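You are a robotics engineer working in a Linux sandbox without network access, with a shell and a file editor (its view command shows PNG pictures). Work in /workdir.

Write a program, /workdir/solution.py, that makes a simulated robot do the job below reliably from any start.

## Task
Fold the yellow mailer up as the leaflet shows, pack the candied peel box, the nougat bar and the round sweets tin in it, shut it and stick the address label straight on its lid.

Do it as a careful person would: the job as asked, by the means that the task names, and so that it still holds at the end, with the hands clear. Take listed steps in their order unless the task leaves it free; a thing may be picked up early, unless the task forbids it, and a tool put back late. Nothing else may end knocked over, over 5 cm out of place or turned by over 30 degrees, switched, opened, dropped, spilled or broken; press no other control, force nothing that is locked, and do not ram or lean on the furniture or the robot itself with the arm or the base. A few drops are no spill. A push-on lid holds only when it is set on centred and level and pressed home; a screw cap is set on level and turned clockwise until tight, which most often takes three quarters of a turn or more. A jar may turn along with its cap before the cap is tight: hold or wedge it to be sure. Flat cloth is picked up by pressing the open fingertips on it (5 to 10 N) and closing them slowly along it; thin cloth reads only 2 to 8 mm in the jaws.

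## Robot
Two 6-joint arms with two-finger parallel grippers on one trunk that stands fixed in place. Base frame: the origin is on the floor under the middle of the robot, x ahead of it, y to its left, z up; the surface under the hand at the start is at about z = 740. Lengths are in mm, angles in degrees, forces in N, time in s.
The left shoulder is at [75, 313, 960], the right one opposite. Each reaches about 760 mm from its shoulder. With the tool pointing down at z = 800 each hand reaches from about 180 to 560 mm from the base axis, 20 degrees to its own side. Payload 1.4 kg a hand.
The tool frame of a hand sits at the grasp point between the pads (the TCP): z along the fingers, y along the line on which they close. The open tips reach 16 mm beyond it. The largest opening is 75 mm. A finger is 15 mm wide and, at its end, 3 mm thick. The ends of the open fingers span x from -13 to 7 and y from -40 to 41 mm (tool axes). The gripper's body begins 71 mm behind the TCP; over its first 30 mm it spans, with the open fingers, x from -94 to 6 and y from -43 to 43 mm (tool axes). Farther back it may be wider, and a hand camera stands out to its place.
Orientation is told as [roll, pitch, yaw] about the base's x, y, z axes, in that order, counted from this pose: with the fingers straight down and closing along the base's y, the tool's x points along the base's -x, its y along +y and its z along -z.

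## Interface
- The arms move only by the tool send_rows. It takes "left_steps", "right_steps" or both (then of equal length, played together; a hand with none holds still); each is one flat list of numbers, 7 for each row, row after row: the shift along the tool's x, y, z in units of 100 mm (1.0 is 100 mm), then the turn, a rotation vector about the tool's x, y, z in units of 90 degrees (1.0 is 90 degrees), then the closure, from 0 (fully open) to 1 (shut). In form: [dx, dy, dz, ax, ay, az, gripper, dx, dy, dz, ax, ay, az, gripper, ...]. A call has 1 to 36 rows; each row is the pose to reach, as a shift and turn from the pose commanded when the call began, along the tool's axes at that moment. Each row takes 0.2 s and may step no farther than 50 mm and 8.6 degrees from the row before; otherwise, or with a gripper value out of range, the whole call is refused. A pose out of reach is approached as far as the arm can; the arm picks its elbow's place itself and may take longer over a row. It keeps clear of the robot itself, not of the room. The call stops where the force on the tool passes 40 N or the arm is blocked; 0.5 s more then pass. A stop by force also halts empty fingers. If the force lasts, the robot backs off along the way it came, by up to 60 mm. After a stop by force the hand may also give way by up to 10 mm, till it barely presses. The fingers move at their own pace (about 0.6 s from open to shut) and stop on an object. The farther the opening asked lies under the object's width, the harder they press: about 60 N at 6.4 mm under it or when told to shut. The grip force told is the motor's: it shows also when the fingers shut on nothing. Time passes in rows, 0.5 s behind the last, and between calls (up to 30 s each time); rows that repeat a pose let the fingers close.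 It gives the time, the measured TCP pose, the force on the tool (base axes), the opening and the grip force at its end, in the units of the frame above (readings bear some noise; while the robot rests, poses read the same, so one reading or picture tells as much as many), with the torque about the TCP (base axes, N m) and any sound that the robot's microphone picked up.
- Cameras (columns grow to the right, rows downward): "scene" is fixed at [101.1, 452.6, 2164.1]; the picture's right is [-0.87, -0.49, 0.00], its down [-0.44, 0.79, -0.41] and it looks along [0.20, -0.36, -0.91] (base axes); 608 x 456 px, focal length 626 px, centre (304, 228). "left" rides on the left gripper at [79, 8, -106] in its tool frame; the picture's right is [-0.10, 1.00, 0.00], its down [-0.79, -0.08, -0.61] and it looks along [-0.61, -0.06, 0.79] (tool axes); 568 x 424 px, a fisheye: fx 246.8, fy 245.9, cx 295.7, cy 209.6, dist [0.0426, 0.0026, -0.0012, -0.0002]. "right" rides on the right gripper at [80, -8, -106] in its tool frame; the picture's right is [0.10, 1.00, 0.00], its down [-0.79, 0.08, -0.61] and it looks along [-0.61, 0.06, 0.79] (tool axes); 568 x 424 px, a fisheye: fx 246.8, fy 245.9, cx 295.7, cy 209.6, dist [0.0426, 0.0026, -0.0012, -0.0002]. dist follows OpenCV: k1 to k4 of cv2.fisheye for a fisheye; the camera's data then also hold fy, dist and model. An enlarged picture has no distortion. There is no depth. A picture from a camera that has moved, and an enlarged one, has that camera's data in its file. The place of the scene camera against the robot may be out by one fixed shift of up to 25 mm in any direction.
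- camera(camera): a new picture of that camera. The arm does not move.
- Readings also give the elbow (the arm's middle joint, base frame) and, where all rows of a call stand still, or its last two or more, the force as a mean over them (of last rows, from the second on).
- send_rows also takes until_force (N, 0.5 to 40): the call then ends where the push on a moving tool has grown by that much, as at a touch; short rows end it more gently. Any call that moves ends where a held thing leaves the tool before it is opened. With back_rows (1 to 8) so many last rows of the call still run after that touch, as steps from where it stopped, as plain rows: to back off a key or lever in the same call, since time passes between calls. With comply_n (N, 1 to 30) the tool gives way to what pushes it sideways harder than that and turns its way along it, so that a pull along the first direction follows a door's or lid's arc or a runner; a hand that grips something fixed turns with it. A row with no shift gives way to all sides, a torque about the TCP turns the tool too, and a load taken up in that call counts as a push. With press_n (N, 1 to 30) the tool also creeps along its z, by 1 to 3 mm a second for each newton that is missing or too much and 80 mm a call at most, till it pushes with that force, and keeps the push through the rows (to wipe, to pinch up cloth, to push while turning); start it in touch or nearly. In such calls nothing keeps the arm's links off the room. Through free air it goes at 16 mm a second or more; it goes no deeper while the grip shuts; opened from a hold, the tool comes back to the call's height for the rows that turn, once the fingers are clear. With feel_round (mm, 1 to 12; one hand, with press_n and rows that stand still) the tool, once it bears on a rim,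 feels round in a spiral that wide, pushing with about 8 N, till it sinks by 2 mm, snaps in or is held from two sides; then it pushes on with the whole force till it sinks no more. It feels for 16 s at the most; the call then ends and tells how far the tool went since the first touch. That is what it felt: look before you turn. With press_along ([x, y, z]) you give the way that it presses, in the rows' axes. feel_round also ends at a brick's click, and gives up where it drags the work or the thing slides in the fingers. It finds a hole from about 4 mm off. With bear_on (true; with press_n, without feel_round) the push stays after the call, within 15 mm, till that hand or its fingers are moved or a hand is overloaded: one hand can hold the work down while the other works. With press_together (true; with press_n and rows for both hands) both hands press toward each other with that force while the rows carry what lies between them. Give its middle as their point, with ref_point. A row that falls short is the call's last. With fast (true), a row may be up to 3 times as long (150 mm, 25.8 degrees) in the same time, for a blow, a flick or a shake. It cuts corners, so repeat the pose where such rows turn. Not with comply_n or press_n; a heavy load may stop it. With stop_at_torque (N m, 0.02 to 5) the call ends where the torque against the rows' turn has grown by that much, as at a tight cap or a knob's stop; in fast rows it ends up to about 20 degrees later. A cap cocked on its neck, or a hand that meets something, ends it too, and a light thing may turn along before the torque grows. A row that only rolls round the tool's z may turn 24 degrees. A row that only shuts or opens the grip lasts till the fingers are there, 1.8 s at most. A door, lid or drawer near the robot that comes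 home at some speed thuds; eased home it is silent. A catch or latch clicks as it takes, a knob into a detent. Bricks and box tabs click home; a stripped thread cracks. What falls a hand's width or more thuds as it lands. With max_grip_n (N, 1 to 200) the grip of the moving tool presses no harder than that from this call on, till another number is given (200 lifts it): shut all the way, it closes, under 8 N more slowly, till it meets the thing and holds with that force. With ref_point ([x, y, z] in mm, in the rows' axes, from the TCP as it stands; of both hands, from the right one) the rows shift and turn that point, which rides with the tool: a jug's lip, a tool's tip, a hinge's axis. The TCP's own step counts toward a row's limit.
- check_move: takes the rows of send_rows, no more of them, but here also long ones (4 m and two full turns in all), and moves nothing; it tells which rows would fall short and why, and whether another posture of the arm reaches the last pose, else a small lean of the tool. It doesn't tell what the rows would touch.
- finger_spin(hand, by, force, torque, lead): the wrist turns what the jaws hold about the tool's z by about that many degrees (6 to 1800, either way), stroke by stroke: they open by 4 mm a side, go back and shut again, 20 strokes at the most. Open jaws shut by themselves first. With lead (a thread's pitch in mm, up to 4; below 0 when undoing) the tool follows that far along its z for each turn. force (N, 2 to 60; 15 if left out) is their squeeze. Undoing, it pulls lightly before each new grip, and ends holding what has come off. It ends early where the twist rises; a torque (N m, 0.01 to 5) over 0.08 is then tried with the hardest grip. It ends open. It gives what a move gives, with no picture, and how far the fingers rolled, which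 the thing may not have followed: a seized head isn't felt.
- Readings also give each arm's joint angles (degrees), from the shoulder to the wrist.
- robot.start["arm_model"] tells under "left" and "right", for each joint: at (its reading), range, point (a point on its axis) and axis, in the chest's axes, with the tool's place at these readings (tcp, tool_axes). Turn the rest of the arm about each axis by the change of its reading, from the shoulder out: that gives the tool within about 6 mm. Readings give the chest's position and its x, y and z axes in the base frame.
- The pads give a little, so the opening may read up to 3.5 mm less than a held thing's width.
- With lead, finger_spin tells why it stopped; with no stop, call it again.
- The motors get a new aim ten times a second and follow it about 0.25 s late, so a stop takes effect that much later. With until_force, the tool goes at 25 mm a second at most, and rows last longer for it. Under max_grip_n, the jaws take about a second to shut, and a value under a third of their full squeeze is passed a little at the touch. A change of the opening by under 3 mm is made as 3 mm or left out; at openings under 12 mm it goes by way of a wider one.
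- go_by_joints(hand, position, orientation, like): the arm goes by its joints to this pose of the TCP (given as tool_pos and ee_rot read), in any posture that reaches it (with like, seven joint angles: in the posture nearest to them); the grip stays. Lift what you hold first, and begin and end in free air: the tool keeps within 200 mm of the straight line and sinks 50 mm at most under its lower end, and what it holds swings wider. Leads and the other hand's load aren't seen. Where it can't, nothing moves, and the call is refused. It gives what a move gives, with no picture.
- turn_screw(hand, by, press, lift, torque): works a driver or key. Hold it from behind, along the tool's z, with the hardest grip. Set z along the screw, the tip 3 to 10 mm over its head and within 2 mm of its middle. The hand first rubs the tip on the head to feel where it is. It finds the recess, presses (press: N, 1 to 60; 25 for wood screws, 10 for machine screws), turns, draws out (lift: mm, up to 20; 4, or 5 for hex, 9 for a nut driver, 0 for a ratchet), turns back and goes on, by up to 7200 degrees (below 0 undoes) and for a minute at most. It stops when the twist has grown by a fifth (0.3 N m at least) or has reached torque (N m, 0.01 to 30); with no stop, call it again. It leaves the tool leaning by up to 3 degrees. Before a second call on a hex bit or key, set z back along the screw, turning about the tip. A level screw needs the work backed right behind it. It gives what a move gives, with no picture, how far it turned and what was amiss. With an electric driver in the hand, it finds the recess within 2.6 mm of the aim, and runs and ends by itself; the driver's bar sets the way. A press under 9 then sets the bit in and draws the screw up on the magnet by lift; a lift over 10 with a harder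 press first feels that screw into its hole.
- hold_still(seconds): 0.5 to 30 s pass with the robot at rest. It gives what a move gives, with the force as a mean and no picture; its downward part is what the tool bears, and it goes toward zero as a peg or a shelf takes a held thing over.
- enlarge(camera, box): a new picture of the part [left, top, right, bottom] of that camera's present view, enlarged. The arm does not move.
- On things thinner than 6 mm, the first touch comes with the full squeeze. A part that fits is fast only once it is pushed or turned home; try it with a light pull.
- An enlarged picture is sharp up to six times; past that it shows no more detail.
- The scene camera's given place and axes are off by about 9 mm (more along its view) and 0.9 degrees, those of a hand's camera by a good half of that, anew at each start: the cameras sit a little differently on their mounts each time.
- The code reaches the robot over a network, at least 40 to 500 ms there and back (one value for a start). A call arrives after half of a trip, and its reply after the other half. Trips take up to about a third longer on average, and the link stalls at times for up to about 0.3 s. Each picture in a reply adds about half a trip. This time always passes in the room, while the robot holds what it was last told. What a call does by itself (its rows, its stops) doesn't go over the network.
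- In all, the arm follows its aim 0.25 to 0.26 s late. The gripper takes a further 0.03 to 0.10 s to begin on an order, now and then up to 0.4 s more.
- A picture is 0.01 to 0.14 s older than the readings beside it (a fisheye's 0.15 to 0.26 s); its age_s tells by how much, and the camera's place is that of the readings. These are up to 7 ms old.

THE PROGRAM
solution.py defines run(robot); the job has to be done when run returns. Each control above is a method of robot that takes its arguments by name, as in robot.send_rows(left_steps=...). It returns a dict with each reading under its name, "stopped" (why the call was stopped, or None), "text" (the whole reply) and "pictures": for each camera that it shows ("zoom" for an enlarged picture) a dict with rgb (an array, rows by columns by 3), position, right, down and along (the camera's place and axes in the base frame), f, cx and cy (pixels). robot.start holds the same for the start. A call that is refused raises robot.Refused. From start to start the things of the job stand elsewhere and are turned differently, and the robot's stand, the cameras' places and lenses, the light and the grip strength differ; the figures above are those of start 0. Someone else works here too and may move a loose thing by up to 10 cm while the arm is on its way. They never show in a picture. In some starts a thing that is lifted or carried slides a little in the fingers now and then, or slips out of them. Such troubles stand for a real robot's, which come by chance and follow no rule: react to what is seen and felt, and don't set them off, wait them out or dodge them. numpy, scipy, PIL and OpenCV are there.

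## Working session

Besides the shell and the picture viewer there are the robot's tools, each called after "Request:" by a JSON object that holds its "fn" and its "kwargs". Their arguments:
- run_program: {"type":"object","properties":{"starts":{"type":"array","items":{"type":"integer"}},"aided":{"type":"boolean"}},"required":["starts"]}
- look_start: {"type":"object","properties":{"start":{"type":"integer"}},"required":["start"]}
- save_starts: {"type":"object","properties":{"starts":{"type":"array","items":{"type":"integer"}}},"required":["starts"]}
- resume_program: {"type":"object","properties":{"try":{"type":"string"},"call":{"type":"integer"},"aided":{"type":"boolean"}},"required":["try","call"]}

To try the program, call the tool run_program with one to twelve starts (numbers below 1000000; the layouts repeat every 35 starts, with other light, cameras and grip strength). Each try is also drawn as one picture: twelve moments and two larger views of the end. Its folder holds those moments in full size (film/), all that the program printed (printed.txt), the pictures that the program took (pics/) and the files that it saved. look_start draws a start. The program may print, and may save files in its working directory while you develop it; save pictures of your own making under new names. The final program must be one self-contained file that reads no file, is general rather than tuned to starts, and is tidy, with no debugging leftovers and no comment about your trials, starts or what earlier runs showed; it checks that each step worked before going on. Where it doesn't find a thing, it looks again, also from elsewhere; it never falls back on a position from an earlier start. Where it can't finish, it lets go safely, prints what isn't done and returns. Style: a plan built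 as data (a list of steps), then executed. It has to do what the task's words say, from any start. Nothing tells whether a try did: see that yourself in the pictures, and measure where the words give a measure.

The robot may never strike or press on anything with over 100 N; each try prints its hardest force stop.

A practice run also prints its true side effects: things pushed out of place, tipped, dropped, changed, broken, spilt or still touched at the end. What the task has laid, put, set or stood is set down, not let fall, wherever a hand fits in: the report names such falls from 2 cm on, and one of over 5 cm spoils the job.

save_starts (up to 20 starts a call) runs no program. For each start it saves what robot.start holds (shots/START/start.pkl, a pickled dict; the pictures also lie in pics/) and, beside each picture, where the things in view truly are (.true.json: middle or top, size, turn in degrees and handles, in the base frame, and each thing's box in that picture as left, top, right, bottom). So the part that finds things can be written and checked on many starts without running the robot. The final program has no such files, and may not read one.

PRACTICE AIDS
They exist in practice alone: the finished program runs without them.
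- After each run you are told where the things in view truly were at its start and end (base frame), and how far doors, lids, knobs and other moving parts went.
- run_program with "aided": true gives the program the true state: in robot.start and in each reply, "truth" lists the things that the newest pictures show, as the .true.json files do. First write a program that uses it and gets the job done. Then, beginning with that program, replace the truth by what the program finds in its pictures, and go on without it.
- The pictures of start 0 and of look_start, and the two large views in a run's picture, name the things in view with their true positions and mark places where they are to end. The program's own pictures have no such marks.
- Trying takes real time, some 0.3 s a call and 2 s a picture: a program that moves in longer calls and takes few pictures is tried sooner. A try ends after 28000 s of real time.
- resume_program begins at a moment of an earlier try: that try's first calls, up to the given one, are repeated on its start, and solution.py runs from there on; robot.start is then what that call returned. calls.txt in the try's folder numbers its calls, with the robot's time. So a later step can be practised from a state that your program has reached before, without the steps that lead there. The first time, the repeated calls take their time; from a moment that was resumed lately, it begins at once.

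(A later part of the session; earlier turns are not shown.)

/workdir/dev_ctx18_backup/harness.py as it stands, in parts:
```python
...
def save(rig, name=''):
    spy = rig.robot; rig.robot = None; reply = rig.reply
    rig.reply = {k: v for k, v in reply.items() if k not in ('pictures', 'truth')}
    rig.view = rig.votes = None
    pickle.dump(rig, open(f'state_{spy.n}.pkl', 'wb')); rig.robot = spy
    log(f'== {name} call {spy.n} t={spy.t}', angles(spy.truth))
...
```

View /workdir/pics/packed.png

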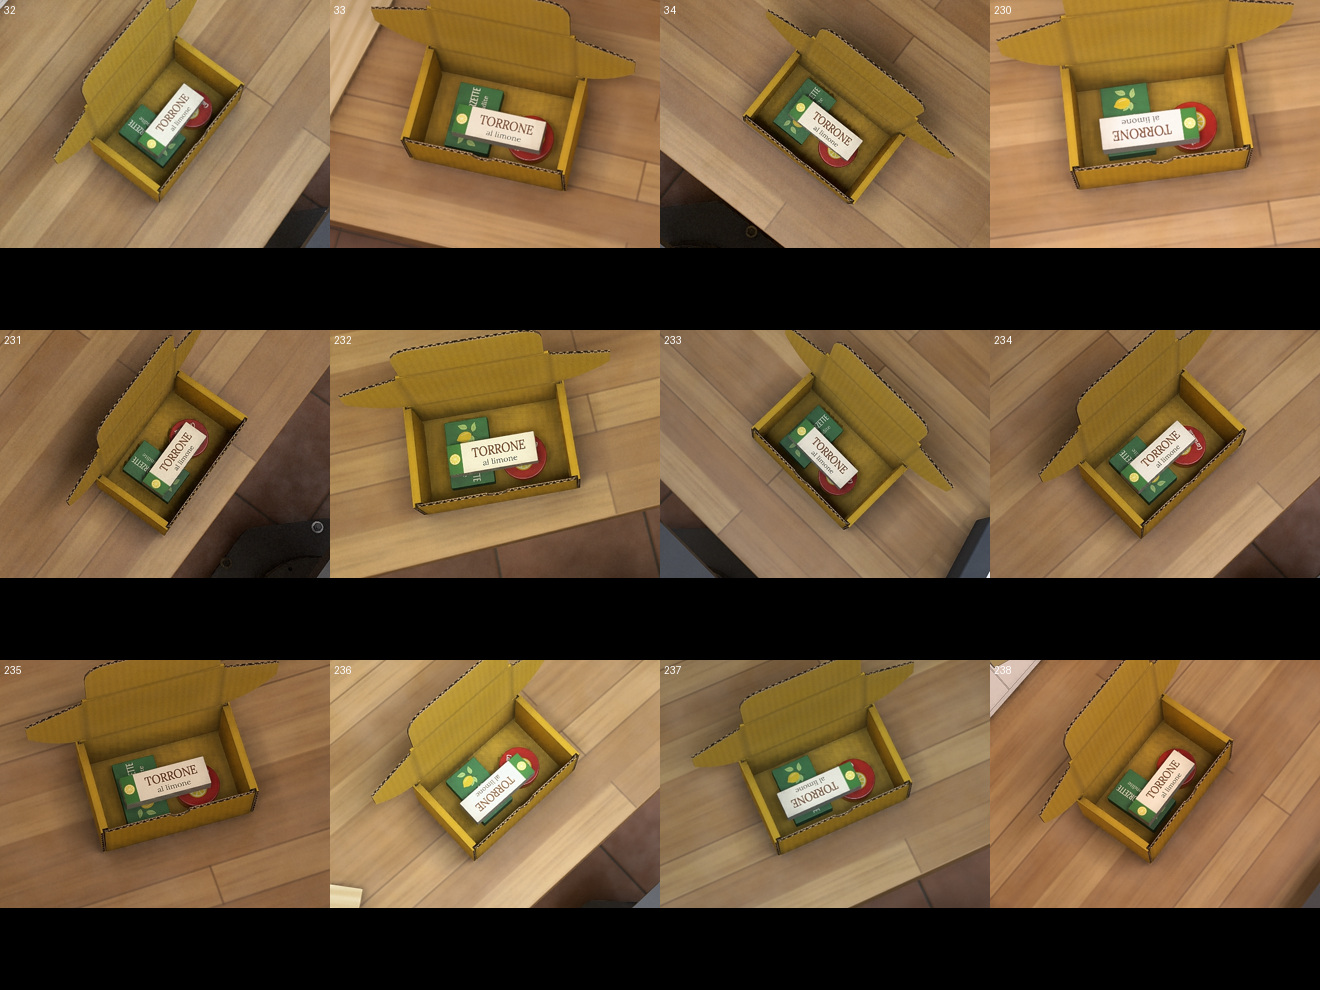

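View /workdir/pics/end.png

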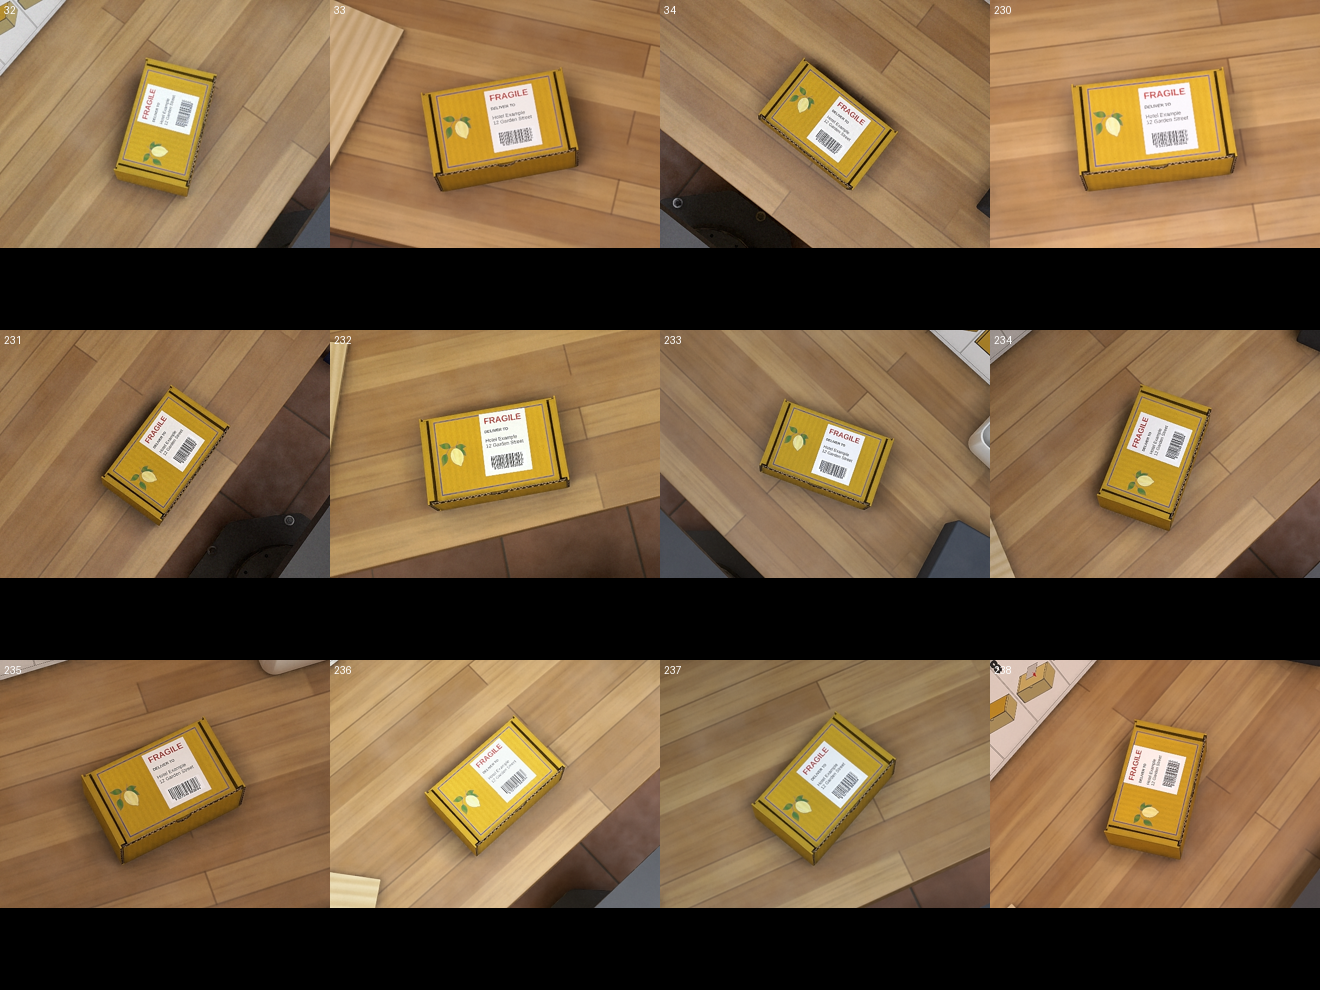

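```bash
cd /workdir && cat > /tmp/c2.py <<'EOF'
import glob,os,sys
from PIL import Image,ImageDraw
r=sys.argv[1]
ps=sorted(glob.glob(r+'/pics/*.png'),key=lambda p:int(os.path.basename(p).split('_')[0]))
lefts=[k for k,p in enumerate(ps) if p.endswith('_left.png') and k>30 and k<len(ps)-14]
sel=ps[lefts[0]-1:lefts[-1]+2]
W,H=220,165
S=Image.new('RGB',(6*W,((len(sel)+5)//6)*H))
for i,p in enumerate(sel):
    im=Image.open(p); im.thumbnail((W,H)); S.paste(im,(i%6*W,i//6*H))
    ImageDraw.Draw(S).text((i%6*W+4,i//6*H+4),os.path.basename(p),fill='white')
S.save('pics/t.png')
EOF
python3 /tmp/c2.py runs/097_start232
for s in 32 33 34 230 231 232 233 234 235 236 237 238; do echo -n "$s: "; awk '{print $4}' runs/097_start$s/calls.txt | sort | uniq -c | tr '\n' ' '; echo; done; head -3 runs/097_start238/calls.txt; head -3 runs/097_start237/calls.txt;  tail -4 runs/097_start238/calls.txt; tail -4 runs/097_start237/calls.txt
```

```text
32:      22 camera      79 enlarge      17 hold_still     464 send_rows 
33:      21 camera      79 enlarge      18 hold_still     447 send_rows 
34:      25 camera      75 enlarge      17 hold_still     440 send_rows 
230:      21 camera      79 enlarge      17 hold_still     475 send_rows 
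231:      25 camera      75 enlarge      17 hold_still     448 send_rows 
232:      27 camera      78 enlarge      20 hold_still     488 send_rows 
233:      19 camera      77 enlarge      17 hold_still     454 send_rows 
234:      25 camera      79 enlarge      17 hold_still     489 send_rows 
235:      19 camera      80 enlarge      18 hold_still     443 send_rows 
236:      25 camera      75 enlarge      17 hold_still     437 send_rows 
237:      25 camera      77 enlarge      17 hold_still     442 send_rows 
238:      19 camera      81 enlarge      17 hold_still     468 send_rows 
1 3.4 s send_rows
2 3.9 s camera
3 5.0 s enlarge
1 3.1 s send_rows
2 3.2 s camera
3 3.7 s enlarge
582 1414.2 s send_rows
583 1414.6 s enlarge
584 1415.7 s enlarge
585 1416.5 s enlarge
558 1150.0 s send_rows
559 1150.1 s enlarge
560 1150.5 s enlarge
561 1150.9 s enlarge
```

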